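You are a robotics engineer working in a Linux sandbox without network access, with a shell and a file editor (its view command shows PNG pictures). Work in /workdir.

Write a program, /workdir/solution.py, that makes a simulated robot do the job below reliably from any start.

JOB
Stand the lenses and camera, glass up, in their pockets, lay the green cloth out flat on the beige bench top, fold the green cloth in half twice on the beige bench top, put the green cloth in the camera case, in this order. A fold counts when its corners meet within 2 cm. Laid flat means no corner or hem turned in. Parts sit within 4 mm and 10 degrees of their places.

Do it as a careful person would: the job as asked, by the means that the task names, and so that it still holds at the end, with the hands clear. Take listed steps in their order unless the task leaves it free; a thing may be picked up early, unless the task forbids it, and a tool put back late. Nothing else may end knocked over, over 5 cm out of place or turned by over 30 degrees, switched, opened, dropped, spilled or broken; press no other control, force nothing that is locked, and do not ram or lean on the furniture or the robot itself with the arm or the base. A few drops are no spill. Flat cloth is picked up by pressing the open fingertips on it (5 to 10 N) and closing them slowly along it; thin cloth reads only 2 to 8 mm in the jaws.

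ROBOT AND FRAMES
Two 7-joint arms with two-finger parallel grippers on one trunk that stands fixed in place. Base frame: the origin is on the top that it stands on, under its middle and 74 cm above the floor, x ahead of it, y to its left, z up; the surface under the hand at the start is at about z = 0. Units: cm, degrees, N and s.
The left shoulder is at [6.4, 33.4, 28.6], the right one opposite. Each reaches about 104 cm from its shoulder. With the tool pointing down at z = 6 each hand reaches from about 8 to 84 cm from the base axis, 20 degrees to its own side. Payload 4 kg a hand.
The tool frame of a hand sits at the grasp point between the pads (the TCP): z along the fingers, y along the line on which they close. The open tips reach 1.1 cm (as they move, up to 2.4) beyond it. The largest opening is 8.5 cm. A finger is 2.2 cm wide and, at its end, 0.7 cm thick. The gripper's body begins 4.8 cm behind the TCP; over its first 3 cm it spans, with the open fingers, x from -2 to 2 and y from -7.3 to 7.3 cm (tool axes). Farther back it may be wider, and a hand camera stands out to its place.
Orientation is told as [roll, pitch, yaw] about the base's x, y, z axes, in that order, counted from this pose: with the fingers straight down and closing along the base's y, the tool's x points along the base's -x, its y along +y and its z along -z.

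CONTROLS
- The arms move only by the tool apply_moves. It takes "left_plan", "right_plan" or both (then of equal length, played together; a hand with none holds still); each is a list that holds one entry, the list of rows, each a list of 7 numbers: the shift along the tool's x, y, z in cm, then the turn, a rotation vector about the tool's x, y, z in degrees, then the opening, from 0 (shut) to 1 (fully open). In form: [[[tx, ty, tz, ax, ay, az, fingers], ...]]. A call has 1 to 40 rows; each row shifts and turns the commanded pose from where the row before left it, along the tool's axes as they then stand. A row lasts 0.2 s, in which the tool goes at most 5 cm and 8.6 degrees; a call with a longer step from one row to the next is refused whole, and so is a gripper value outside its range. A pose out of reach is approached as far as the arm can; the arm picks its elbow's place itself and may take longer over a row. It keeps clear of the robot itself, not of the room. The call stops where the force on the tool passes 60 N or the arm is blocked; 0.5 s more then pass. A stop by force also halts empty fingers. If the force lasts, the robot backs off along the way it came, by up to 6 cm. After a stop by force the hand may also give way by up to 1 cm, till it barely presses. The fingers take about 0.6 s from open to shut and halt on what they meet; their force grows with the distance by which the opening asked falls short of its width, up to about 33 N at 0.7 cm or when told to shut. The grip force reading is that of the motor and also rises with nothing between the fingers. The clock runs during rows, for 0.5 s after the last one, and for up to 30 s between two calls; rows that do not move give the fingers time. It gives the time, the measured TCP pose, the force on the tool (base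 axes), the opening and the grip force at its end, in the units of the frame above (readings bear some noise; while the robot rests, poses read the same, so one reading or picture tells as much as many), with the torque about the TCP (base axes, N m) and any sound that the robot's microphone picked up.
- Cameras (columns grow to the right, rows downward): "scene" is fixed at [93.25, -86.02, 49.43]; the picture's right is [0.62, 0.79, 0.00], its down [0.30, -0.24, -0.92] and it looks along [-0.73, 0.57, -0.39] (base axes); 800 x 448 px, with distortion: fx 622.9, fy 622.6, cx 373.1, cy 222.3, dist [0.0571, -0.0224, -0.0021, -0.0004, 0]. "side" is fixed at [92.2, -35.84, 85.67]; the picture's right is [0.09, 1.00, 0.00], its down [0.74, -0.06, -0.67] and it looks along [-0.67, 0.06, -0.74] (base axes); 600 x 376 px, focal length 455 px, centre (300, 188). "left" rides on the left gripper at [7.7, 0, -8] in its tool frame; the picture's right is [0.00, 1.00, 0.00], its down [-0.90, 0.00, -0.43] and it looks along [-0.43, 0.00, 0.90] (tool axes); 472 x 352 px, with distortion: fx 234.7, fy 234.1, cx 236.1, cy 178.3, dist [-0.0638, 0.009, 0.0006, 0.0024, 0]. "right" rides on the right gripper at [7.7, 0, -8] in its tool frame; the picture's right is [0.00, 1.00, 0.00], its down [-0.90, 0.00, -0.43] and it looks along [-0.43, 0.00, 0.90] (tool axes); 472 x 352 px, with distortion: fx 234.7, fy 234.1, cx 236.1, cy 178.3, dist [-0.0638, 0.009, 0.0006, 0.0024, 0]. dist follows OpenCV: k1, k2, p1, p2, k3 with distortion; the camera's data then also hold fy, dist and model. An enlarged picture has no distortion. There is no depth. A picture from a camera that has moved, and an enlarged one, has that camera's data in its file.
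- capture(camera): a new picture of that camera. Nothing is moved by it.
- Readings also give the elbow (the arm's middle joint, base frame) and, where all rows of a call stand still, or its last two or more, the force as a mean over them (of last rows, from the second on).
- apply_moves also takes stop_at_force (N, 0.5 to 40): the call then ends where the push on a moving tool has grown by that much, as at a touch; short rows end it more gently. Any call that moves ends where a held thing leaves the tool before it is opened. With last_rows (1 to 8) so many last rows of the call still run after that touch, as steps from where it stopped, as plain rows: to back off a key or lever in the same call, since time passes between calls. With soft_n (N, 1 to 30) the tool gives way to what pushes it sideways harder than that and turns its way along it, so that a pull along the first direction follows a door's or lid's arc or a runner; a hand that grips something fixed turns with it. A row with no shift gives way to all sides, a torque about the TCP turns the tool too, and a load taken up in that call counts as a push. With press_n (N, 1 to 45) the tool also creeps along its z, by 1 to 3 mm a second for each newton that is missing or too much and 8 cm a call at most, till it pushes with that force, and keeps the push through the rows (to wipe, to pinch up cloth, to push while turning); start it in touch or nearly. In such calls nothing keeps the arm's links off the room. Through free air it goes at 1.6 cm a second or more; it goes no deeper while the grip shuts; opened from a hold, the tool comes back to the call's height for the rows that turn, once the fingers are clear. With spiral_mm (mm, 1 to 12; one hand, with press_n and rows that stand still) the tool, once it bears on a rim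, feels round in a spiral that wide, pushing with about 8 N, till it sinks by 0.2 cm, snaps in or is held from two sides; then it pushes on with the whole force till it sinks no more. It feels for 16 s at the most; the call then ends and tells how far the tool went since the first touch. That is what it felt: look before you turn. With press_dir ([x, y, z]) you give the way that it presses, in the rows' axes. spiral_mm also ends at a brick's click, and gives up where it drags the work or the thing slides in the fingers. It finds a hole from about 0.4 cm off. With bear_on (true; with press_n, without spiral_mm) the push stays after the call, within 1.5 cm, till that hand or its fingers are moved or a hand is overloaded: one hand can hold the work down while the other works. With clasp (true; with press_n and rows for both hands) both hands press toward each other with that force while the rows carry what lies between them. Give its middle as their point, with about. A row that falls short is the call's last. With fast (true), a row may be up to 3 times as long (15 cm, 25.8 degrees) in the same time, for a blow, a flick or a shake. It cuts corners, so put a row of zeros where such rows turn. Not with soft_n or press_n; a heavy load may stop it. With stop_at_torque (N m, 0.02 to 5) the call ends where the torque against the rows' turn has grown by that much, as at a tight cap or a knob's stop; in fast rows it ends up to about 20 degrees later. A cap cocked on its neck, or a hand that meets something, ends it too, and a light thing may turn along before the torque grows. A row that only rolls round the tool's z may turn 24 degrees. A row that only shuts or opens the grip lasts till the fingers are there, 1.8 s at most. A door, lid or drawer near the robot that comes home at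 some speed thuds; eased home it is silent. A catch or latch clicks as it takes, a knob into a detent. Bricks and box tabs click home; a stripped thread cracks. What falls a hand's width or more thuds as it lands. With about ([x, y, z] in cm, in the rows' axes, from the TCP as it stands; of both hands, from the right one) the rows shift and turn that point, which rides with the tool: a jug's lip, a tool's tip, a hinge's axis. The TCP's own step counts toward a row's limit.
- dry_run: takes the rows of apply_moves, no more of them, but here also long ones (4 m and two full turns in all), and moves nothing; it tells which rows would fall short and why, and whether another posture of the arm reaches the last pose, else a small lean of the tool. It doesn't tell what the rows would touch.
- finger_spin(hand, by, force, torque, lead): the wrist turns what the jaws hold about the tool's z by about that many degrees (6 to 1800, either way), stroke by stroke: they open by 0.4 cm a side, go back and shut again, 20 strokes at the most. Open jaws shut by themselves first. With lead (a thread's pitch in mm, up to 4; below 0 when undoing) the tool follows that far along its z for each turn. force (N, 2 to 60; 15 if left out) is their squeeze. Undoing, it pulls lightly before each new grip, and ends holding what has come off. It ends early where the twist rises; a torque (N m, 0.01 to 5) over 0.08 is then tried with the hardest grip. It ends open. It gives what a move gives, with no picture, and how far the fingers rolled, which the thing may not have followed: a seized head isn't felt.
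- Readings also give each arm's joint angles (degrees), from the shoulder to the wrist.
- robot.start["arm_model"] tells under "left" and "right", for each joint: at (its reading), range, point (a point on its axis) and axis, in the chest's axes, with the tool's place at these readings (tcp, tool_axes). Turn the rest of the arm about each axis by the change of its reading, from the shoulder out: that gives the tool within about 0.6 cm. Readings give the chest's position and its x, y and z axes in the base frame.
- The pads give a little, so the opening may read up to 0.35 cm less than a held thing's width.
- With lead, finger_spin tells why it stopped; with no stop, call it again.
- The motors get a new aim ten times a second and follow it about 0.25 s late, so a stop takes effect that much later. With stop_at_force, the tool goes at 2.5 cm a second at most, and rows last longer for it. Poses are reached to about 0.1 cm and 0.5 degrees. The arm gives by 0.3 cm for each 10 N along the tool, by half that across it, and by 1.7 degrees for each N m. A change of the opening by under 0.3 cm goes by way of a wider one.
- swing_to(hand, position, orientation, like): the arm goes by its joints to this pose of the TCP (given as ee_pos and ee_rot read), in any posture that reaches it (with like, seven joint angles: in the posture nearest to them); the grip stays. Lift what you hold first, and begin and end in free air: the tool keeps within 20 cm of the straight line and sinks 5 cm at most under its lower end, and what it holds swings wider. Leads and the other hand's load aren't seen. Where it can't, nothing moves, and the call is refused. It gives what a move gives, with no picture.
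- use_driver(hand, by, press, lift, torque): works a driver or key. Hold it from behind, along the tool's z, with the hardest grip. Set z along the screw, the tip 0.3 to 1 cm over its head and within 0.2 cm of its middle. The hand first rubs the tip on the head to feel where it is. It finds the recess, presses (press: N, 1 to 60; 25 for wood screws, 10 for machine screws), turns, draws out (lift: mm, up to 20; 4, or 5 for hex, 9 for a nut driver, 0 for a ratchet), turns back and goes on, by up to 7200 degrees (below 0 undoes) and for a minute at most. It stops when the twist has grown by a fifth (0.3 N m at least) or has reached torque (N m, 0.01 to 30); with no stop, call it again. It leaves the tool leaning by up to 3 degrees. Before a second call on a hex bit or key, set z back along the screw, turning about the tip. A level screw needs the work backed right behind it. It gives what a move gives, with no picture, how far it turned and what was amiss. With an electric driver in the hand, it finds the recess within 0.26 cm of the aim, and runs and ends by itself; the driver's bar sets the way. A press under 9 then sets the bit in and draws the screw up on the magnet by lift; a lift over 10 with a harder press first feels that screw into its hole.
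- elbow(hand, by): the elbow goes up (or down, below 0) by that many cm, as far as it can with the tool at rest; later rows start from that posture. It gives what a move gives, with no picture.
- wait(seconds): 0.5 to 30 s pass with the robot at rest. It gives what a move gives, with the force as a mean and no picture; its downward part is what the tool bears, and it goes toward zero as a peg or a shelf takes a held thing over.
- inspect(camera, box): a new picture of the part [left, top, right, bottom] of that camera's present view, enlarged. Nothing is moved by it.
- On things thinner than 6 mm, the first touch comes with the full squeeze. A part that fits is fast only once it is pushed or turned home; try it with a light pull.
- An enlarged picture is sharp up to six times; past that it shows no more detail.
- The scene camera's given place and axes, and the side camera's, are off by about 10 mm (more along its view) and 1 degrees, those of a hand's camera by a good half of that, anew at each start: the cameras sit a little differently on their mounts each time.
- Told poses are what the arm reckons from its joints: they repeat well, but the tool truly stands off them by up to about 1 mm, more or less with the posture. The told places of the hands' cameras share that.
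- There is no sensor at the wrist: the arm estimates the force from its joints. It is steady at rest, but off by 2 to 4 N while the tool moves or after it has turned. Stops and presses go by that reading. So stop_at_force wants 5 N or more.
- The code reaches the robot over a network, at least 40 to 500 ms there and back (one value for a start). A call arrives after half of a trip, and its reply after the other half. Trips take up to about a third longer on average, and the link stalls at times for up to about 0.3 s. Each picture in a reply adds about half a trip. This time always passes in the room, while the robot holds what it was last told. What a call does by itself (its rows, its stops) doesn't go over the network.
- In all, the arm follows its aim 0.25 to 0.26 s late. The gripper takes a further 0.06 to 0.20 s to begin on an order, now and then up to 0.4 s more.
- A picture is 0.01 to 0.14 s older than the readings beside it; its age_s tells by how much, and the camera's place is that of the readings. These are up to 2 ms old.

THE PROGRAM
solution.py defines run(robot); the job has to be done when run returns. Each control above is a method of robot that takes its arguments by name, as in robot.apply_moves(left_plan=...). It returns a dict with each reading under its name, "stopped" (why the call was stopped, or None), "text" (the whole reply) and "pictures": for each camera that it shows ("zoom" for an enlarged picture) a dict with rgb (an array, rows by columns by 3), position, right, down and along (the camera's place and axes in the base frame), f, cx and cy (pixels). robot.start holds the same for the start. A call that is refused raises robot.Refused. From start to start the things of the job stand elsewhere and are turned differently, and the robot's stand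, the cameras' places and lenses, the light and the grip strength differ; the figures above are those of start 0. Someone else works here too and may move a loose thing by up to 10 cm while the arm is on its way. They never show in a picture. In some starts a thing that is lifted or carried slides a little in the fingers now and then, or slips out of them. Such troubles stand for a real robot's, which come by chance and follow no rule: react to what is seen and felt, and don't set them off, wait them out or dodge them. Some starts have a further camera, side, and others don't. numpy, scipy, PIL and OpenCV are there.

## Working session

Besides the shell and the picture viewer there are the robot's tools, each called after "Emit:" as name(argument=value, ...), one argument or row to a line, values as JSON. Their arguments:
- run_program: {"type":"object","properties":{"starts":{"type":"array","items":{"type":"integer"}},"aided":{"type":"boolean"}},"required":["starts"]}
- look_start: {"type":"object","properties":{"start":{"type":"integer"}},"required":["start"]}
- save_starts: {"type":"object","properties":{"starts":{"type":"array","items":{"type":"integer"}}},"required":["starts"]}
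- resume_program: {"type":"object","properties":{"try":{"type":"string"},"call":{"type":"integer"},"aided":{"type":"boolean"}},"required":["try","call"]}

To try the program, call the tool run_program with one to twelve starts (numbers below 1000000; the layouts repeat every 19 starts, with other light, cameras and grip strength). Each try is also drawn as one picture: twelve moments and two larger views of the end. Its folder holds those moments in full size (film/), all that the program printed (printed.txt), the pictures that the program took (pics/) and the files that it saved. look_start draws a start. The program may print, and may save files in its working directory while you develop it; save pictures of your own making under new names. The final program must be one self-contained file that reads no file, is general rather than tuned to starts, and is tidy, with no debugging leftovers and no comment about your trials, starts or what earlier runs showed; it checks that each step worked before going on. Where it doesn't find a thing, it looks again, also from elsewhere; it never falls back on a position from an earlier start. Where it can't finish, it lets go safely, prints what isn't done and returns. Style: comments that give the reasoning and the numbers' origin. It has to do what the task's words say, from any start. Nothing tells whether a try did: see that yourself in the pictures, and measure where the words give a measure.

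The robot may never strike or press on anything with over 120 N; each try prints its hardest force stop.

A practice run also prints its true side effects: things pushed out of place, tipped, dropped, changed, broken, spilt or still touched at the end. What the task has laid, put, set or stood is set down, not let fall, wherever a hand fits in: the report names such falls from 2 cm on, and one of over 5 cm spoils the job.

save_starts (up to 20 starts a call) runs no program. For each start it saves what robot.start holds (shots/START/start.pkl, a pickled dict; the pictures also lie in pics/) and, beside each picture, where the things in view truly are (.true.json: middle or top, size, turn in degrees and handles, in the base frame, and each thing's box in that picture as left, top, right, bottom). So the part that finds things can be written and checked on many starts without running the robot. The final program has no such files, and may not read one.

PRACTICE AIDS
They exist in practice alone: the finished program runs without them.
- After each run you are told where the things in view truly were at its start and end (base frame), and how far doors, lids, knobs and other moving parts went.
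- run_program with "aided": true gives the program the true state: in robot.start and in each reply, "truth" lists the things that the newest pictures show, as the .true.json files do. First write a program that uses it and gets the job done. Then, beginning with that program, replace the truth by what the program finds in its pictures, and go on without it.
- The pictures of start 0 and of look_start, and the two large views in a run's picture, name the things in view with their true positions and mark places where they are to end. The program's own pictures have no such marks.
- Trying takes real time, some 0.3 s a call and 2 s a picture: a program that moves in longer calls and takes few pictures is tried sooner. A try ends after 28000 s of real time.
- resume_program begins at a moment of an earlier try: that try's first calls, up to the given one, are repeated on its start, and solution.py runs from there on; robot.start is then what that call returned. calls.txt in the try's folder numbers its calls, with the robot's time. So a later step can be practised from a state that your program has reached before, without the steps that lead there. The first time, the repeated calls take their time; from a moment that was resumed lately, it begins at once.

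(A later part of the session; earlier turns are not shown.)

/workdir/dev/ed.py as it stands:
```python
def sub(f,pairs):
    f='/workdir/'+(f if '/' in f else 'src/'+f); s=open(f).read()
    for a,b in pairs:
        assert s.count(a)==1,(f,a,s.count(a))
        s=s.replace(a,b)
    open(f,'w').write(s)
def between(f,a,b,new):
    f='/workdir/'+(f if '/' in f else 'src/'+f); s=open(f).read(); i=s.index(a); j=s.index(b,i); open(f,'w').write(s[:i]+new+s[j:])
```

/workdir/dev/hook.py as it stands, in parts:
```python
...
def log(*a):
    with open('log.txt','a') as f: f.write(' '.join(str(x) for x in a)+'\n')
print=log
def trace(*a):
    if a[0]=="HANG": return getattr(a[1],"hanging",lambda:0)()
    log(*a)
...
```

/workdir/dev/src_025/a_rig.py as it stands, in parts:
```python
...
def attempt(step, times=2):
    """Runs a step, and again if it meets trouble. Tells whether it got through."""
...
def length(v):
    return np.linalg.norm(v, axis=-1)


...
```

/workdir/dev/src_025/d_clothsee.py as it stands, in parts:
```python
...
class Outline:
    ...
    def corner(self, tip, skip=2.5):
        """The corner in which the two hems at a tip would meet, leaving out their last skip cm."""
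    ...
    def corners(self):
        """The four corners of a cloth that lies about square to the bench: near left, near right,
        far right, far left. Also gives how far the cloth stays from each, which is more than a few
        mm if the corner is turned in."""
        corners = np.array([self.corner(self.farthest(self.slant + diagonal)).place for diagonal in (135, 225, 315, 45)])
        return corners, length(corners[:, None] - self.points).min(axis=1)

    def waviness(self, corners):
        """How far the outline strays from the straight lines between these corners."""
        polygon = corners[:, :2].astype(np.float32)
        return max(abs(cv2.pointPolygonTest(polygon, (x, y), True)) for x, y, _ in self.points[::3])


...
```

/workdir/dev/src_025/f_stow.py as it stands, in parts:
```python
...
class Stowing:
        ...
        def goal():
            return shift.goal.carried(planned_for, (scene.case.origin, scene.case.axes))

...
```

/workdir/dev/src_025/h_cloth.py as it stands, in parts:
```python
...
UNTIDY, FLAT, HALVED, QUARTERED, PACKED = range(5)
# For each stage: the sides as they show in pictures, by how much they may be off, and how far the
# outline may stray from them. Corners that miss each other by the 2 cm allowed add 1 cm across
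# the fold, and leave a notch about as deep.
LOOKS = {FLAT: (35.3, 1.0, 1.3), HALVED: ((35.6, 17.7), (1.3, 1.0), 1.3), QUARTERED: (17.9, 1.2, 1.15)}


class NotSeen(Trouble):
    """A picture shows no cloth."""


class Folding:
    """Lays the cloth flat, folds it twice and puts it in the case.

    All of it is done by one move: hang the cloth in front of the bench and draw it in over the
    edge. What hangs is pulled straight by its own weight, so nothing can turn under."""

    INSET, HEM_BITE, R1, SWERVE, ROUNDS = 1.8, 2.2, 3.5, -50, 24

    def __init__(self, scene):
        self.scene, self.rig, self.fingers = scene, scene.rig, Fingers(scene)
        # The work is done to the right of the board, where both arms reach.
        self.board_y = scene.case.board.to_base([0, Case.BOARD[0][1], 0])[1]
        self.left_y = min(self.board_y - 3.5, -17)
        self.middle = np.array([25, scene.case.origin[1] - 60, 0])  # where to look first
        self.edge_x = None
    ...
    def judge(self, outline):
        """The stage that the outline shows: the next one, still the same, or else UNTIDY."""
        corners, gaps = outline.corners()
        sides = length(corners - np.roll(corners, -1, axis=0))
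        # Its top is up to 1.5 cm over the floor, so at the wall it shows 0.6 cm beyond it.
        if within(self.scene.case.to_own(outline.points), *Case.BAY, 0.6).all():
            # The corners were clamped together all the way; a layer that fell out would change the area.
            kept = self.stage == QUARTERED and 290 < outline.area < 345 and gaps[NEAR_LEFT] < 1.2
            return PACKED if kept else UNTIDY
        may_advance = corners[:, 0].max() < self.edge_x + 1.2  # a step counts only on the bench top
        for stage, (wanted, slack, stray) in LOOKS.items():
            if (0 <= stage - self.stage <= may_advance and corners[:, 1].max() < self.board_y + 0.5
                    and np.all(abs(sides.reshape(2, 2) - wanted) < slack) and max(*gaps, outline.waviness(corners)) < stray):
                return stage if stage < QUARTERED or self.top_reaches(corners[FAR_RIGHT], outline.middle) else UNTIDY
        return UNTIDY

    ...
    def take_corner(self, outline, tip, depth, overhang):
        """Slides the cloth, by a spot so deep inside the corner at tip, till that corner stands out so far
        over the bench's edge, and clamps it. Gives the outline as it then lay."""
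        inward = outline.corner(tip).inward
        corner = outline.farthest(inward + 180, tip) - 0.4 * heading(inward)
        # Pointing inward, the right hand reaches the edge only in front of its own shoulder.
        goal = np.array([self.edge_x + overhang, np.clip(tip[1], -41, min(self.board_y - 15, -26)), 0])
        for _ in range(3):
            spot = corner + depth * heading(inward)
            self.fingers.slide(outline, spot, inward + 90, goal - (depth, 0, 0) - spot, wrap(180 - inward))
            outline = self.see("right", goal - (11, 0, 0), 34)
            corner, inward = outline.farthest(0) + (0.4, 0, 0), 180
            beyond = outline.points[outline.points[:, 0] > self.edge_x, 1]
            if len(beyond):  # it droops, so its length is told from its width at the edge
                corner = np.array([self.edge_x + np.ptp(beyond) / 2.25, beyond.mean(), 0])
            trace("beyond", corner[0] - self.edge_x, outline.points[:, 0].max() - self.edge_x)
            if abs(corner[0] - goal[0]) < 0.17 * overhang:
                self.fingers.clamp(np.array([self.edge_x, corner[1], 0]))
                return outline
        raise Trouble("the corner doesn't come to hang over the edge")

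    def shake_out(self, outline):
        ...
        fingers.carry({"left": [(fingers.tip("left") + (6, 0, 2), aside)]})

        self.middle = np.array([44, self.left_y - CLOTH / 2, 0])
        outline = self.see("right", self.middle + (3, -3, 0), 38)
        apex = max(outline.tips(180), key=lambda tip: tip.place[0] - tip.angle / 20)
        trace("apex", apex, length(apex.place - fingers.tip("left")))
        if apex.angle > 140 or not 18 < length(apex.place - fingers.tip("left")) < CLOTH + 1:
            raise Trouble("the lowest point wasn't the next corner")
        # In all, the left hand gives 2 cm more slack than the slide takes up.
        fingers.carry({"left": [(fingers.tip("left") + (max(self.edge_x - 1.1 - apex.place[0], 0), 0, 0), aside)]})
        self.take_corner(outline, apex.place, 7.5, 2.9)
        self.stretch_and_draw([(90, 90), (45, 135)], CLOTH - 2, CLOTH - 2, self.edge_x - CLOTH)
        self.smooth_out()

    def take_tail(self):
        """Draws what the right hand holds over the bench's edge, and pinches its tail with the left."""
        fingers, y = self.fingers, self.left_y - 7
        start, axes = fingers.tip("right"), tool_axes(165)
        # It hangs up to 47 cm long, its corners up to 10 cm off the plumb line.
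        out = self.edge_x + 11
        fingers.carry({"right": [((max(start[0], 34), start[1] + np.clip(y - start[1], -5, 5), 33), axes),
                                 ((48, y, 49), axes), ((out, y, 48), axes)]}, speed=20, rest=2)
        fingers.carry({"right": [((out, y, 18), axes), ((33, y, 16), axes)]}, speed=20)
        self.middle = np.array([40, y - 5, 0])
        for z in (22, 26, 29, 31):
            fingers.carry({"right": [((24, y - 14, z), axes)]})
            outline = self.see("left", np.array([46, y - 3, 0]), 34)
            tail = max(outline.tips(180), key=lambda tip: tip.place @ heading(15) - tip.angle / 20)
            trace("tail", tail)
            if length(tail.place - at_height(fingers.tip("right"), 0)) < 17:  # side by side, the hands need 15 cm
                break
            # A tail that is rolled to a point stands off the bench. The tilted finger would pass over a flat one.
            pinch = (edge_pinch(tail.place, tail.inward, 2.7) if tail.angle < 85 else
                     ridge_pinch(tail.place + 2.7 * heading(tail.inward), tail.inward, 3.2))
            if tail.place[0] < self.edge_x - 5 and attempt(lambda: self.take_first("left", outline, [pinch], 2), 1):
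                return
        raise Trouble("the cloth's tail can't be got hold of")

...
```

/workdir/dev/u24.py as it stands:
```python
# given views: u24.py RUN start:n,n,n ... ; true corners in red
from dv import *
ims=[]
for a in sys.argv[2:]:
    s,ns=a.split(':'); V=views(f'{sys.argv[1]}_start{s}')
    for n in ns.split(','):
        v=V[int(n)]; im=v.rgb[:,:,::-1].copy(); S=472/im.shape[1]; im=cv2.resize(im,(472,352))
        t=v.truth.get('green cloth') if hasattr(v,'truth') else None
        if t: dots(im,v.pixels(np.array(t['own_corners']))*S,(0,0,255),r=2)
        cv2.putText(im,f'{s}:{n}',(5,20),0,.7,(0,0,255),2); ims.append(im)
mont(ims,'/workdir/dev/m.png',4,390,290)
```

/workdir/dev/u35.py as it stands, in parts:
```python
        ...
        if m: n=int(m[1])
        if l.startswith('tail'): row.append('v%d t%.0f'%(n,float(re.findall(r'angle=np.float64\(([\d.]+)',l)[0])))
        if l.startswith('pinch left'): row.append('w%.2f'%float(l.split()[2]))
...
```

View /workdir/dev/m.png

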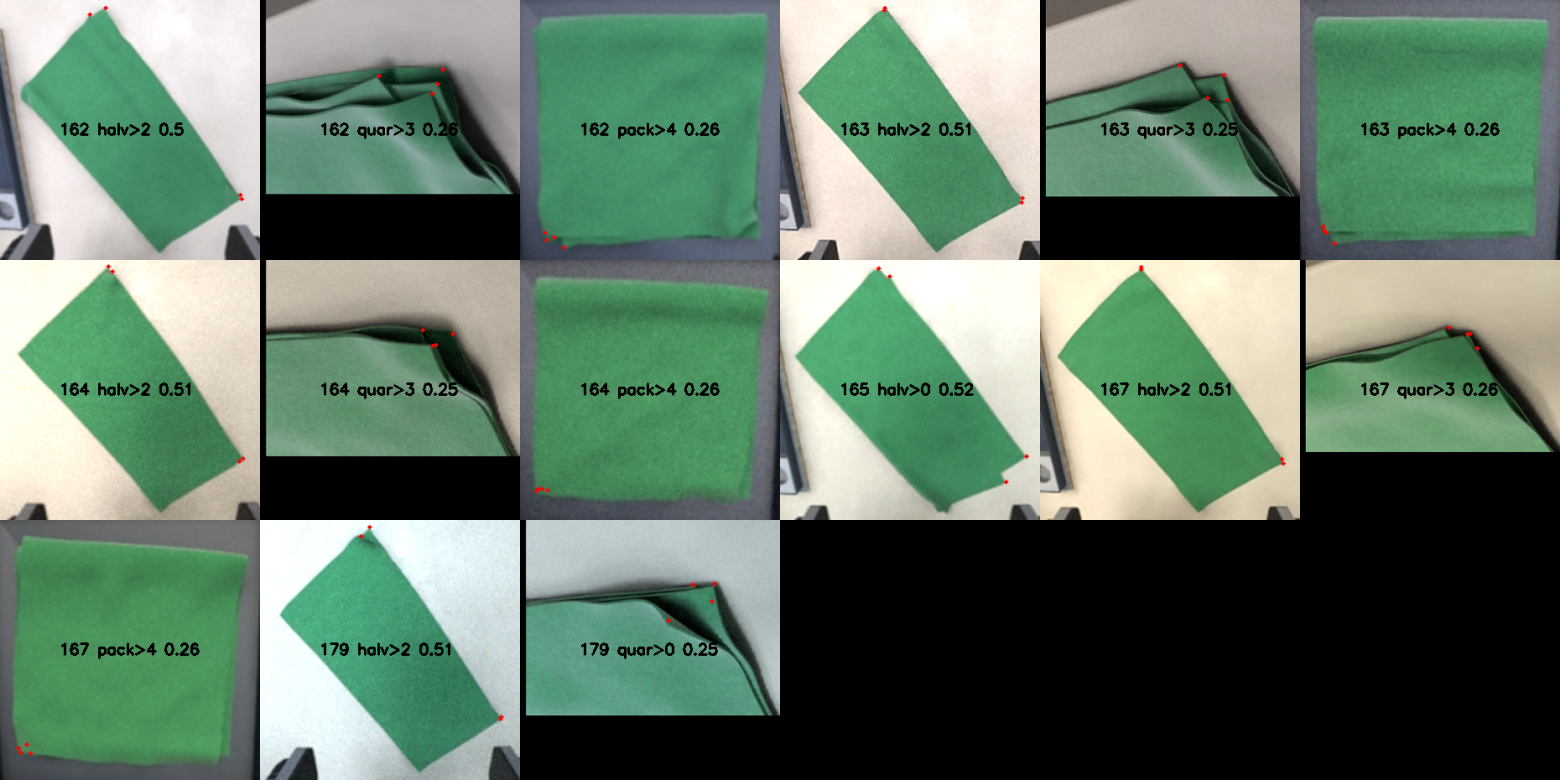

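```bash
cd /workdir/runs; grep -h -B5 "tail can't" 02[345]*/log.txt | grep '^tail\|apply r' | sed 's/np.float64//g; s/array//' | cut -c1-110 | paste - - | awk '{$2="";$3="";print}' | cut -c1-200 | sed 's/F\[.*tail//' ; echo; sed -n '/SURVEY lay_again -> 1/,/SURVEY halve/p' 025_start165/log.txt | cut -c1-210 | tail -n +2; echo; grep -B6 -m1 "^Looking" 025_start168/log.txt | cut -c1-230;  echo; grep -B12 -m1 "^Looking" 025_start170/log.txt | cut -c1-230; cd ../dev; python3 u24.py 025 168:18,19,20,24 170:18,19,20 178:28 163:18,19,20,23 169:17,18,19,24
```

```text
#234   r [ 32.71 -31.69 18.71] F[ 1. -1. 1.] w0.20 g42 el[ 9. -34. 70.] #235 534s/1492 apply r [ 24.32 -45.78 24.37] F[-0. -0. 0.] w0.20 g42 el[ 5. -33. 71.]
tail   , -47.01, 0. ]), inward=(182.14242740178958), angle=(101.12389323088674)) #219 552s/1449 apply r [ 33.07 -23.85 18.28] F[ 0. -2. 0.] w0.17 g38 el[ 11. -32. 70.]
#220   r [ 24.58 -38.17 24.36]  Tip(place=([ 33.1 , -32.38, 0. ]), inward=(223.4671501472396), angle=(100.43438211974552))
#218   r [ 32.99 -31.44 18.46] F[ 0. -1. -0.] w0.16 g39 el[ 10. -33. 70.] #219 536s/1443 apply r [ 24.28 -45.72 24.4 ] F[ 1. -1. 0.] w0.16 g39 el[ 6. -34. 71.]
tail   -37.53, 0. ]), inward=(201.34953085932028), angle=(103.02138114543389)) #318 737s/1665 apply r [ 32.87 -31.7 18.5 ] F[ 1. 0. -1.] w0.16 g44 el[ 10. -34. 70.]
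#319   r [ 24.33 -45.77 24.39]  Tip(place=([ 28.88, -43.74, 0. ]), inward=(182.48658142059134), angle=(129.2952212060622))
#277   r [ 32.98 -23.88 18.47] F[ 3. 2. -1.] w0.16 g33 el[ 11. -32. 70.] #278 651s/1614 apply r [ 24.6 -38.15 24.26] F[ 1. 3. -2.] w0.16 g33 el[ 6. -34. 71.]
tail   -32.35, 0. ]), inward=(205.7231210117261), angle=(107.70781590665572)) #247 560s/1542 apply r [ 33.11 -31.48 18.42] F[0. 2. 1.] w0.15 g40 el[ 10. -33. 70.]
#248   r [ 24.2 -45.78 24.37]  Tip(place=([ 36.46, -45.16, 0. ]), inward=(172.56343724155988), angle=(101.78349875757549))
#302   r [ 24.57 -38.19 24.36]  Tip(place=([ 33.34, -28.02, 0. ]), inward=(216.3646640892578), angle=(95.80661167399722))
#133   r [ 33.04 -31.38 18.26] F[-0. 0. -1.] w0.15 g33 el[ 10. -35. 70.] #134 351s/1038 apply r [ 24.22 -45.69 24.51] F[-0. 0. -2.] w0.15 g32 el[ 5. -33. 71.]
tail   -34.5 , 0. ]), inward=(-134.58416880652476), angle=(94.31086344059673)) #141 367s/1271 apply r [ 32.95 -24.14 18.44] F[0. 0. 1.] w0.17 g32 el[ 11. -32. 70.]
#142   r [ 24.56 -38.21 24.32]  Tip(place=([ 37.36, -32.18, 0. ]), inward=(210.48202153870508), angle=(99.17034964230652))
#145   r [ 32.98 -23.82 18.31] F[ 1. 5. -0.] w0.16 g28 el[ 12. -34. 70.] #146 372s/1075 apply r [ 24.67 -38.16 24.41] F[ 0. 6. -2.] w0.16 g28 el[ 6. -34. 71.]
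tail   -31.25, 0. ]), inward=(191.69447070869347), angle=(113.14040810631863)) #43 107s/239 apply r [ 32.93 -31.62 18.41] F[-5. 3. 1.] w0.29 g29 el[ 10. -35. 70.]
#44   r [ 24.3 -45.86 24.42]  Tip(place=([ 37.71, -36.15, 0. ]), inward=(210.59180936741498), angle=(91.77120105499822))
#182   r [ 32.97 -31.37 18.38] F[ 0. -1. 1.] w0.17 g39 el[ 10. -34. 71.] #183 494s/1516 apply r [ 24.32 -45.77 24.46] F[ 1. 1. -1.] w0.17 g39 el[ 6. -34. 71.]
tail   -34.91, 0. ]), inward=(203.28240665995554), angle=(102.8391564886398)) #155 380s/1131 apply r [ 32.91 -24.19 18.36] F[-1. -1. 1.] w0.15 g25 el[ 12. -34. 70.]
#156   r [ 24.66 -38.22 24.26]  Tip(place=([ 38.4 , -29.91, 0. ]), inward=(203.05520247538539), angle=(94.09929400499351))
#138   r [ 33.18 -31.49 18.29] F[-1. -1. -4.] w0.17 g26 el[ 10. -34. 71.] j-6 #139 362s/1740 apply r [ 24.25 -45.74 24.42] F[-1. 0. -4.] w0.17 g26 el[ 6. -34. 71.] j12
tail   -34.24, 0. ]), inward=(199.97790782427683), angle=(100.15384316773296)) #80 233s/908 apply r [ 33.1 -31.43 18.38] F[ 0. 0. -0.] w0.20 g20 el[ 10. -33. 70.] j0
#81   r [ 24.22 -45.7 24.48]  Tip(place=([ 33.88, -31.88, 0. ]), inward=(207.00405702293375), angle=(98.90765379783215))
#105   r [ 33.01 -24.1 18.27] F[ 1. -0. 1.] w0.16 g22 el[ 11. -33. 70.] j-11 #106 241s/1435 apply r [ 24.63 -38.17 24.38] F[ 1. 0. -0.] w0.16 g22 el[ 6. -34. 71.] j4
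tail   -34.71, 0. ]), inward=(202.07422873698764), angle=(94.35633699697956)) #95 215s/1010 apply r [ 24.64 -38.11 24.35] F[ 0. -1. 0.] w0.20 g21 el[ 6. -34. 71.] j29
tail   -32.99, 0. ]), inward=(212.93006317708412), angle=(86.80310930142997))

take {'left': Pinch(spot=array([ 37. , -26.4,   0. ]), way=0.6038086695727003, opening=3.5, at_edge=False, drop=0.0, route=[(array([ 37. , -26.4,  19.8]), 0.0), (array([ 62.4 , -29.99,  19.8 ]), -0.603808669572
   #115 296s/1383 apply r [ 37.43 -56.84   7.25] F[ 1. -2. -0.] w3.56 g0 el[ 24. -46.  65.] j3 
   view 32 right #116
shift_in [ 0.  -0.1 -0. ] 0.65999997 201.69
   #117 301s/1391 apply l [ 36.97 -26.37   7.21] F[-1.  0.  2.] w3.56 g0 el[25.  1. 48.] j-8 
   view 33 left #118
shift_in [ 0.  -0.1 -0. ] 0.21 196.51
   #119 303s/1397 apply l [ 37.04 -26.54   3.12] F[-3. -0.  0.] w3.56 g0 el[26.  0. 46.] j-8 r [ 37.36 -56.89   2.98] F[ 1.  1. -1.] w3.56 g0 el[ 26. -48.  62.] j2 
   #120 305s/1405 apply l [ 37.09 -26.6    2.46] F[-3. -0.  8.] w3.56 g0 el[26.  0. 46.] j-8 
   #121 307s/1418 apply r [ 37.39 -56.95   2.4 ] F[-1.  2.  5.] w3.56 g0 el[ 27. -49.  62.] j2 
   #122 310s/1442 apply l [ 37.15 -26.72   2.56] F[-2. -1.  8.] w0.20 g26 el[26.  0. 46.] j-8 r [ 37.48 -57.03   2.53] F[-0.  2.  7.] w0.36 g26 el[ 26. -49.  62.] j2 
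   #123 311s/1452 apply l [ 37.01 -26.56   3.24] F[-2. -1.  1.] w0.20 g26 el[26.  0. 46.] j-8 r [ 37.36 -56.96   3.41] F[ 2. -1. -0.] w0.20 g26 el[ 26. -48.  62.] j2 
pinch left 0.2 25.8 [ 37.01 -26.57   0.84]
pinch right 0.2 25.5 [ 37.36 -56.96   1.01]
   #124 314s/1482 apply l [ 37.03 -26.59  22.21] F[-2. -0.  1.] w0.20 g26 el[24.  2. 51.] j-8 r [ 37.38 -56.86  22.2 ] F[-0. -0. -1.] w0.20 g26 el[ 16. -40.  69.] j4 
   #125 317s/1514 apply l [ 60.53 -29.99  21.35] F[-2. -0.  2.] w0.20 g26 el[22. -3. 45.] j15 r [ 62.43 -60.42  22.12] F[ 2. -0.  0.] w0.20 g26 el[ 34. -47.  56.] j4 
   #126 323s/1571 apply l [ 43.43 -26.01   4.11] F[ 0. -2.  2.] w0.20 g26 el[30.  2. 43.] j-17 r [ 20.71 -45.98   4.03] F[4. 0. 1.] w0.20 g26 el[ 25. -47.  64.] j14 
   #127 326s/1585 apply l [ 41.86 -24.03   9.99] F[-1. -1.  1.] w3.96 g0 el[29.  4. 48.] j-18 r [ 19.15 -44.1   10.58] F[ 2. -1. -0.] w3.99 g0 el[ 20. -41.  68.] j19 
   #128 330s/1591 apply l [40.01  7.53 29.97] F[-2. -1.  3.] w8.51 g0 el[16. 26. 69.] j4 
   #129 336s/1598 apply r [ 38.44 -43.49  30.1 ] F[-2. -2. -3.] w8.51 g0 el[ 10. -35.  70.] j-4 
   view 34 right #130
CLOTH [[54.6, -36.5, 0.1], [28.0, -58.6, 0.5], [22.9, -56.1, 0.1], [53.6, -37.9, 0.1]] 2.9 0.52 
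SURVEY halve -> 0 miss 5.7 area 652 gaps [0.46 0.23 0.07 0.47] sides [35.04 17.84 33.51 17.8 ] wav 3.14 [[43.8, -22.7], [16.6, -44.8], [29.0, -57.7], [54.9, -36.5]]

   #55 148s/483 apply l [ 61.58 -25.36  36.96] F[-3. -3. -3.] w0.08 g24 el[29. 10. 56.] j-0 r [ 62.31 -50.17  37.27] F[-5.  7.  0.] w0.20 g24 el[ 32. -40.  61.] j13 
   #56 156s/529 apply r [ 62.22 -66.07  37.33] F[ 1. -1. -2.] w0.20 g23 el[ 33. -48.  58.] j13 
stretched 39.89080454364763
   #57 162s/570 apply l [ 29.31 -26.55   4.37] F[-2. -2. -3.] w0.08 g24 el[19. -1. 50.] j1 r [ 29.62 -65.5    4.15] F[ 1. -1. -0.] w0.20 g23 el[ 22. -52.  63.] j8 
   #58 165s/588 apply r [ 27.12 -65.59  10.05] F[-1.  0. -1.] w4.00 g0 el[ 18. -48.  66.] j10 
   #59 167s/597 apply l [ 33.47 -25.9    5.53] F[ 0. -3. -3.] w0.00 g20 el[24.  6. 55.] j-5 stopped in row 4 (left hand): the held thing left the tool; the commanded pose is now the measured one
Looking again: stopped in row 4 (left hand): the held thing left the tool; the commanded pose is now the measured one.

   #55 138s/427 apply l [ 48.66 -27.05   2.38] F[-0.  0.  4.] w0.16 g32 el[32.  2. 39.] j-17 
   #56 140s/434 apply l [ 48.58 -26.88   3.04] F[-0. -0. -1.] w0.16 g33 el[32.  2. 40.] j-16 
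pinch left 0.16 32.6 [ 48.64 -27.05   0.64]
   #57 146s/490 apply l [ 61.21 -18.29  37.35] F[-1.  0. -1.] w0.16 g32 el[29. 13. 58.] j-8 r [ 62.21 -45.91  37.53] F[2. 0. 1.] w0.16 g25 el[ 33. -36.  60.] j27 
   #58 152s/541 apply r [ 61.91 -58.8   37.59] F[-1.  2.  0.] w0.16 g24 el[ 34. -43.  59.] j26 
stretched 39.802083393830074
   #59 158s/587 apply l [ 29.21 -19.02   4.25] F[-0.  1. -1.] w0.16 g32 el[22.  4. 55.] j-7 r [ 29.15 -58.04   4.27] F[-1. -0. -0.] w0.16 g24 el[ 25. -46.  64.] j18 
   #60 161s/606 apply r [ 26.62 -58.02  10.19] F[-2.  2.  1.] w3.96 g0 el[ 20. -42.  67.] j26 
   #61 163s/622 apply l [ 35.16 -18.     6.06] F[-1.  1. -2.] w0.16 g32 el[30. 15. 58.] j-22 
   #62 166s/644 apply r [ 42.12 -37.5   27.96] F[-1.  1. -1.] w8.52 g0 el[  4. -34.  71.] j8 
   view 20 right #63
apex Tip(place=array([ 34.75, -15.78,   0.  ]), inward=np.float64(-78.07064356690584), angle=np.float64(50.294016274251)) 5.028179596810538
Looking again: the lowest point wasn't the next corner.
```

View /workdir/dev/m.png

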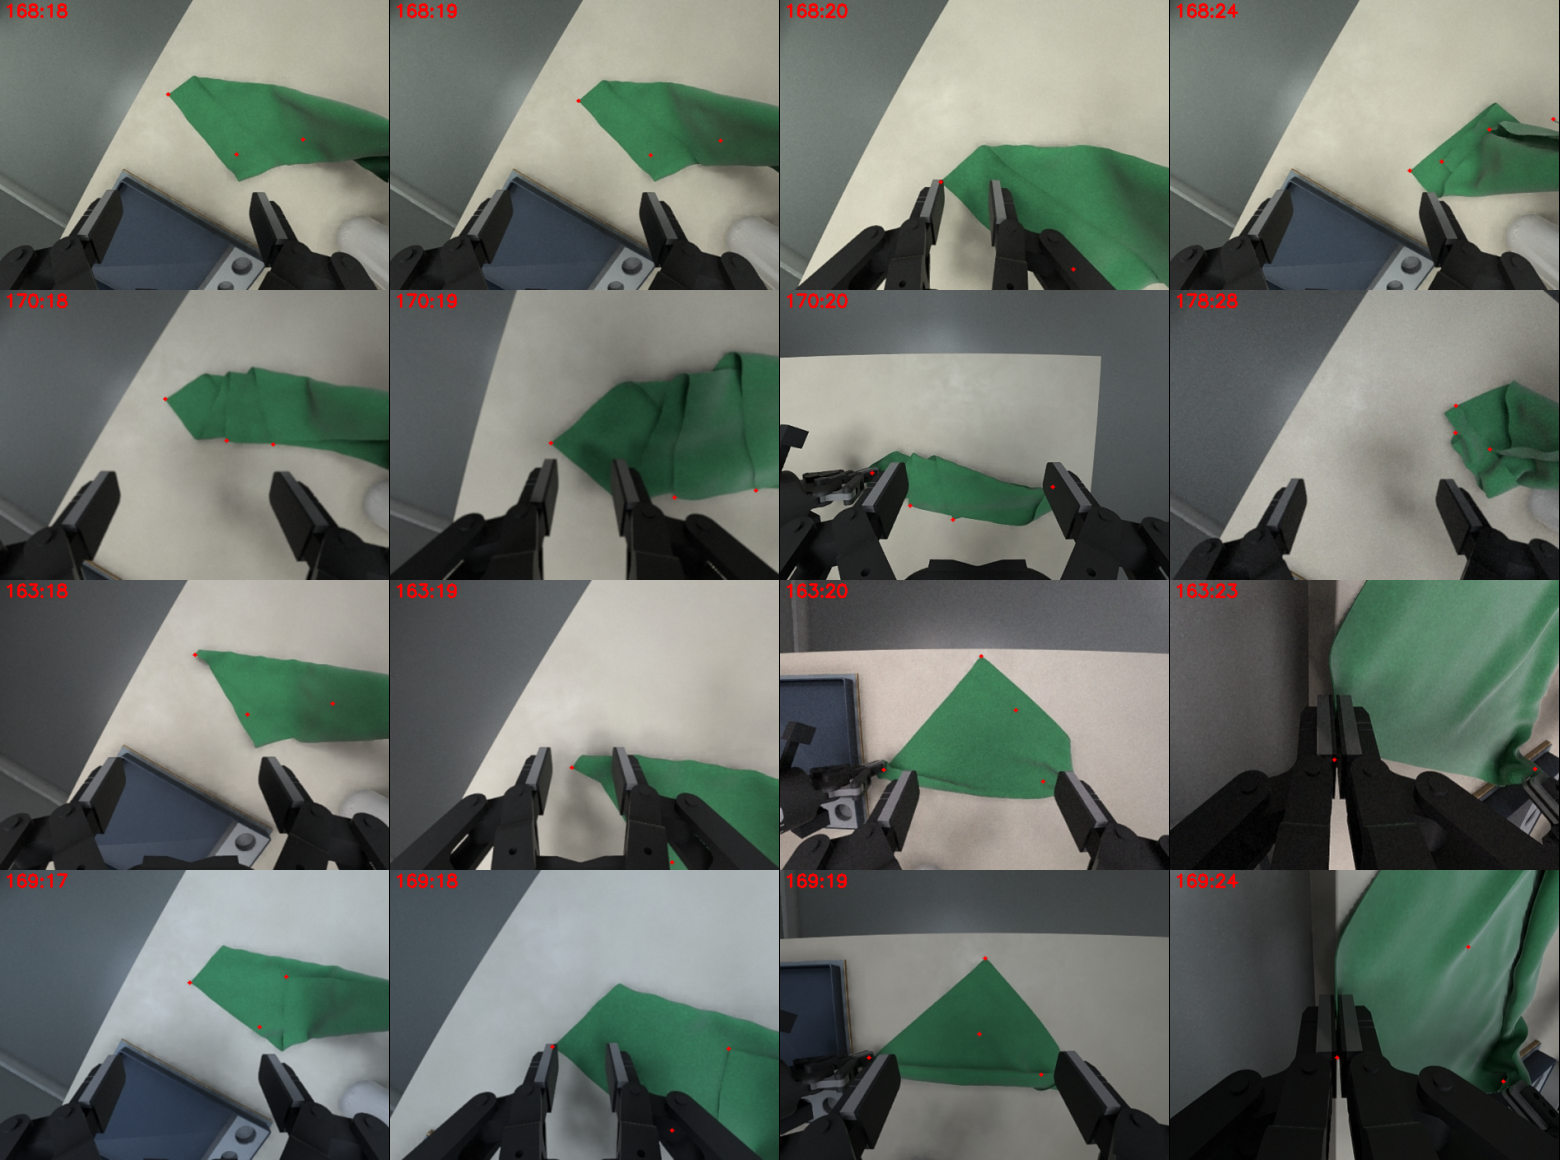

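```bash
cd /workdir/dev; cat > u36.py <<'E'
import sys,re,glob,numpy as np
np.set_printoptions(precision=1,suppress=True,linewidth=200)
R=[]
for run in sys.argv[1:]:
  for d in sorted(glob.glob(f'/workdir/runs/{run}_start*')):
    L=open(d+'/log.txt').read().split('\n'); last=None
    for i,l in enumerate(L):
        if l.startswith('SURVEY') and float(l.split()[7])>1190:
            k=np.array(eval(L[i-1][6:L[i-1].index(']]')+2])); op=L[i-1].split(']]')[1].split()[:2]
            if last is not None and abs(k-last).max()<.3: continue
            last=k
            g,s=[np.array(x.split(),float) for x in re.findall(r'\[([\d. ]+)\]',l)[:2]]; w=float(l.split('wav')[1].split()[0]); c=np.array(eval(l[l.index('[['):]))
            e=np.linalg.norm(c[:,None]-k[:,:2],axis=2).min(1); a=float(l.split()[7]); D=np.sort(np.linalg.norm(k[:,None,:2]-k[:,:2],axis=2),axis=1)
            if g.max()<1.7 and w<1.7: R.append((s.min(),'%s %s %s>%s A%.0f smin %.2f smax %.1f g%.2f w%.2f | err %.1f side %.1f z %.1f top %s open %s'%(run[1:],d[-3:],l.split()[1][:3],l.split()[3],a,s.min(),s.max(),g.max(),w,e.max(),D[:,1].min(),k[:,2].max(),*op)))
for r in sorted(R): print(r[1])
E
python3 u36.py 022 023 025
```

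```text
23 139 sha>0 A1204 smin 31.09 smax 35.6 g0.58 w1.43 | err 1.8 side 29.1 z 1.2 top 2.8 open 0.95
25 162 lay>0 A1233 smin 32.64 smax 35.7 g0.74 w1.19 | err 3.3 side 32.3 z 1.6 top 1.6 open 0.97
22 118 sha>0 A1237 smin 33.09 smax 35.9 g0.86 w1.58 | err 3.1 side 31.3 z 2.0 top 2.0 open 0.98
23 138 sha>0 A1213 smin 33.12 smax 35.6 g0.38 w0.61 | err 0.9 side 33.0 z 2.2 top 2.4 open 0.95
23 125 sha>0 A1236 smin 33.24 smax 35.6 g1.68 w1.67 | err 4.6 side 31.2 z 0.9 top 1.1 open 0.97
25 169 lay>0 A1237 smin 33.62 smax 36.4 g1.00 w0.97 | err 1.4 side 32.7 z 1.0 top 1.2 open 0.97
22 119 lay>0 A1196 smin 33.66 smax 36.1 g1.62 w1.06 | err 4.1 side 30.7 z 1.3 top 2.1 open 0.94
23 125 sha>0 A1206 smin 34.05 smax 36.0 g0.42 w1.20 | err 0.7 side 33.5 z 1.1 top 1.7 open 0.94
23 138 lay>0 A1227 smin 34.18 smax 35.7 g0.61 w0.45 | err 1.0 side 33.3 z 1.0 top 1.6 open 0.97
25 169 lay>0 A1233 smin 34.20 smax 35.4 g0.77 w0.50 | err 0.6 side 34.0 z 0.3 top 1.4 open 0.97
25 169 lay>0 A1232 smin 34.29 smax 35.5 g0.73 w0.45 | err 0.7 side 33.9 z 0.4 top 1.2 open 0.97
25 163 lay>1 A1248 smin 34.35 smax 36.0 g0.62 w0.77 | err 0.5 side 34.3 z 0.8 top 1.4 open 0.98
25 179 lay>1 A1231 smin 34.36 smax 35.3 g1.23 w0.81 | err 1.7 side 33.6 z 2.0 top 2.0 open 0.97
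23 135 tur>1 A1238 smin 34.39 smax 35.4 g0.44 w1.00 | err 1.1 side 34.3 z 0.8 top 1.0 open 0.98
23 126 sha>1 A1237 smin 34.41 smax 36.1 g0.96 w0.96 | err 1.2 side 33.1 z 1.2 top 1.2 open 0.97
25 162 lay>1 A1231 smin 34.41 smax 35.1 g0.85 w0.95 | err 2.3 side 33.1 z 1.6 top 1.6 open 0.97
23 130 sha>0 A1226 smin 34.46 smax 35.7 g1.39 w1.13 | err 1.8 side 31.9 z 0.1 top 2.2 open 0.96
25 162 sha>1 A1234 smin 34.46 smax 35.9 g0.62 w0.54 | err 0.7 side 34.5 z 1.1 top 1.1 open 0.98
23 139 lay>1 A1235 smin 34.47 smax 35.8 g1.12 w1.03 | err 1.8 side 32.9 z 0.9 top 0.9 open 0.98
23 129 sha>1 A1249 smin 34.48 smax 35.7 g1.08 w0.78 | err 2.4 side 33.1 z 2.4 top 2.4 open 0.98
22 118 lay>1 A1231 smin 34.57 smax 35.8 g1.13 w1.28 | err 0.9 side 33.8 z 1.0 top 1.0 open 0.97
25 165 lay>1 A1234 smin 34.62 smax 35.5 g0.53 w0.56 | err 0.4 side 34.5 z 0.5 top 0.8 open 0.98
23 126 tur>1 A1235 smin 34.64 smax 35.8 g0.84 w0.98 | err 1.0 side 33.2 z 1.2 top 1.2 open 0.98
23 138 lay>1 A1226 smin 34.64 smax 35.0 g0.65 w0.67 | err 1.0 side 33.6 z 2.0 top 2.0 open 0.96
23 138 sha>1 A1238 smin 34.67 smax 35.2 g0.83 w0.57 | err 1.5 side 32.9 z 0.8 top 2.0 open 0.97
25 167 sha>0 A1238 smin 34.74 smax 35.5 g1.32 w0.78 | err 2.9 side 32.2 z 2.5 top 2.5 open 0.98
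23 139 lay>1 A1243 smin 34.75 smax 35.9 g0.87 w0.77 | err 1.2 side 34.5 z 1.0 top 1.3 open 0.97
25 164 sha>1 A1224 smin 34.76 smax 35.6 g0.76 w0.91 | err 1.2 side 33.5 z 1.3 top 1.3 open 0.97
23 129 sha>1 A1248 smin 34.78 smax 35.3 g0.43 w0.57 | err 0.9 side 33.8 z 1.1 top 1.1 open 0.98
23 135 sha>1 A1246 smin 34.78 smax 35.7 g0.51 w0.91 | err 1.3 side 34.5 z 0.8 top 1.0 open 0.98
23 126 sha>1 A1244 smin 34.79 smax 35.7 g0.38 w0.44 | err 1.1 side 34.3 z 1.7 top 1.7 open 0.98
23 130 lay>1 A1245 smin 34.79 smax 35.9 g0.98 w0.62 | err 1.2 side 34.0 z 1.2 top 1.3 open 0.98
25 167 lay>1 A1243 smin 34.79 smax 35.9 g0.69 w1.08 | err 1.1 side 34.3 z 1.1 top 1.3 open 0.99
23 124 tur>1 A1249 smin 34.83 smax 35.8 g0.44 w0.71 | err 0.7 side 34.3 z 1.5 top 1.5 open 0.98
23 127 sha>1 A1261 smin 34.91 smax 35.8 g0.65 w0.47 | err 1.0 side 34.7 z 1.2 top 1.2 open 0.99
22 112 sha>1 A1244 smin 34.92 smax 35.7 g1.04 w0.65 | err 1.8 side 33.8 z 1.2 top 1.3 open 0.98
23 127 lay>1 A1243 smin 34.92 smax 35.7 g0.93 w0.69 | err 1.6 side 33.6 z 2.0 top 2.0 open 0.98
23 124 lay>1 A1251 smin 34.93 smax 36.1 g0.68 w1.20 | err 0.9 side 34.6 z 0.7 top 0.8 open 0.99
22 122 sha>1 A1241 smin 34.95 smax 35.6 g0.30 w0.35 | err 0.9 side 34.6 z 0.7 top 0.7 open 0.98
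25 164 lay>1 A1247 smin 35.01 smax 35.4 g0.60 w0.49 | err 0.8 side 34.2 z 0.4 top 1.0 open 1.0
22 115 sha>0 A1242 smin 35.02 smax 35.7 g1.56 w1.28 | err 2.3 side 33.4 z 1.5 top 1.5 open 0.98
23 136 lay>1 A1234 smin 35.03 smax 35.8 g0.95 w0.95 | err 1.3 side 33.9 z 1.5 top 1.5 open 0.97
23 125 lay>1 A1254 smin 35.06 smax 36.0 g0.95 w0.67 | err 1.1 side 33.7 z 1.5 top 1.5 open 0.99
22 115 lay>1 A1253 smin 35.09 smax 36.0 g1.03 w0.67 | err 1.1 side 34.5 z 1.2 top 1.2 open 0.99
22 116 lay>1 A1245 smin 35.11 smax 35.7 g0.84 w1.08 | err 1.1 side 34.3 z 1.6 top 1.6 open 0.98
22 114 sha>1 A1260 smin 35.13 smax 35.4 g0.85 w0.55 | err 1.9 side 33.5 z 1.0 top 1.0 open 0.99
22 113 sha>1 A1257 smin 35.18 smax 35.8 g1.01 w0.66 | err 1.7 side 34.1 z 1.3 top 1.3 open 1.0
25 165 sha>1 A1254 smin 35.19 smax 35.7 g0.76 w0.66 | err 1.1 side 34.5 z 1.1 top 1.1 open 1.0
25 166 sha>0 A1241 smin 35.20 smax 35.8 g0.90 w1.58 | err 1.1 side 33.9 z 0.8 top 1.2 open 0.97
22 121 sha>1 A1243 smin 35.21 smax 35.6 g0.53 w0.79 | err 0.9 side 34.0 z 1.1 top 1.1 open 0.98
23 128 lay>1 A1254 smin 35.21 smax 35.7 g0.57 w0.74 | err 0.8 side 34.7 z 0.4 top 0.7 open 0.99
23 136 lay>1 A1259 smin 35.25 smax 35.8 g0.67 w0.57 | err 0.5 side 34.9 z 0.9 top 0.9 open 0.99
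23 125 lay>1 A1254 smin 35.26 smax 35.6 g0.71 w0.65 | err 1.4 side 34.2 z 0.9 top 0.9 open 0.99
23 125 lay>0 A1255 smin 35.28 smax 36.4 g1.13 w1.36 | err 1.8 side 34.0 z 1.4 top 1.4 open 0.98
23 124 sha>1 A1257 smin 35.42 smax 36.2 g0.55 w1.11 | err 1.1 side 34.6 z 1.5 top 1.5 open 0.99
```

```bash
cd /workdir/dev; python3 - <<'E'
from ed import *
between('h_cloth.py','# For each stage: the sides','class NotSeen','''# For each stage: the sides as they show in pictures, by how much they may be off, and how far the
# outline may stay from their corners and stray from their lines. A tip that is turned in shows by
# half its length. Corners that miss each other by the 2 cm allowed add 1 cm across the fold, and
# leave a notch about as deep.
LOOKS = {FLAT: (35.25, 1.15, 1.05, 1.35), HALVED: ((35.6, 17.7), (1.3, 1.0), 1.3, 1.3),
         QUARTERED: (17.9, 1.2, 1.15, 1.15)}


''')
sub('h_cloth.py',[
('''        for stage, (wanted, slack, stray) in LOOKS.items():
            if (0 <= stage - self.stage <= may_advance and corners[:, 1].max() < self.board_y + 0.5
                    and np.all(abs(sides.reshape(2, 2) - wanted) < slack) and max(*gaps, outline.waviness(corners)) < stray):
''','''        for stage, (wanted, slack, gap, stray) in LOOKS.items():
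            if (0 <= stage - self.stage <= may_advance and corners[:, 1].max() < self.board_y + 0.5
                    and np.all(abs(sides.reshape(2, 2) - wanted) < slack)
                    and gaps.max() < gap and outline.waviness(corners) < stray):
'''),
('''            if abs(corner[0] - goal[0]) < 0.17 * overhang:
''','''            if overhang - 0.45 < corner[0] - self.edge_x < 4.3:  # a longer one would fold in the pads
'''),
('apex.place, 7.5, 2.9)','apex.place, 7.5, 2.7)'),
('''        # In all, the left hand gives 2 cm more slack than the slide takes up.
''','''        # In all, the left hand gives 1.5 cm more slack than the slide takes up.
'''),('self.edge_x - 1.1 - apex','self.edge_x - 1.8 - apex'),
('for z in (22, 26, 29, 31):','for z in (14, 20, 24, 28, 31):'),
('((33, y, 16), axes)','((33, y, 14), axes)'),
('''            trace("tail", tail)
''','''            trace("tail", tail)
            if outline.points[:, 0].max() > self.edge_x - 4:
                continue
'''),
('if tail.place[0] < self.edge_x - 5 and attempt(','if attempt('),
('= 1.8, 2.2, 3.5, -50, 24','= 3.8, 2.2, 3.5, -50, 24'),
])
E
cat exp15.py | tail -30
```

```text
class Folding(_F):
    last='heap'; forced=False; spin=False
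    def hanging(self):
        f=self.fingers
        if self.last in('quarter',): log('HELD',self.last,[f.tip(h).round(2).tolist() for h in HANDS]); f.peek()
    def corner_below(self,hand):
        c=_F.corner_below(self,hand); log('corner',hand,c); cl(); return c
    def hem_lies_open(self,o,ends):
        if self.spin: self.spin=False; return False
        return _F.hem_lies_open(self,o,ends)
    def judge(self,o):
        s=_F.judge(self,o); t=cl(); c,g=o.corners(); k=np.array(t['own_corners']); D=np.sort(length(k[:,None]-k),axis=1)
        log('SURVEY',self.last,'->',s,'miss %.1f'%(D[:,1].max() if self.last=='halve' else D.max()),'area %.0f'%o.area,'gaps',g,'sides',length(c-np.roll(c,-1,0)),'wav %.2f'%o.waviness(c),c[:,:2].round(1).tolist())
        T=_t.time()-_T0
        if not self.forced:
            if KEY%2==0 and s==FLAT and self.last=='shake_out' and T<TMAX-1700: self.forced=self.spin=True; s=0; log('Looking again: FORCED')
            if KEY%2==1 and s==QUARTERED and T<TMAX-1200: self.forced=True; s=0; log('Looking again: FORCED')
        if T>TMAX and s<QUARTERED or s==0 and T>TMAX-300: raise SystemExit
        return s
def _w(n):
    def f(self,*a):
        Folding.last=n; return getattr(_F,n)(self,*a)
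    setattr(Folding,n,f)
for n in 'shake_out lay_again halve quarter pack'.split(): _w(n)
def go(robot):
    global KEY
    for t in robot.start.get('truth',[]):
        if 'centre' in t: _TR[t['name']]=t
    KEY=layout(); _run(robot); log('END')
TMAX=3200
```

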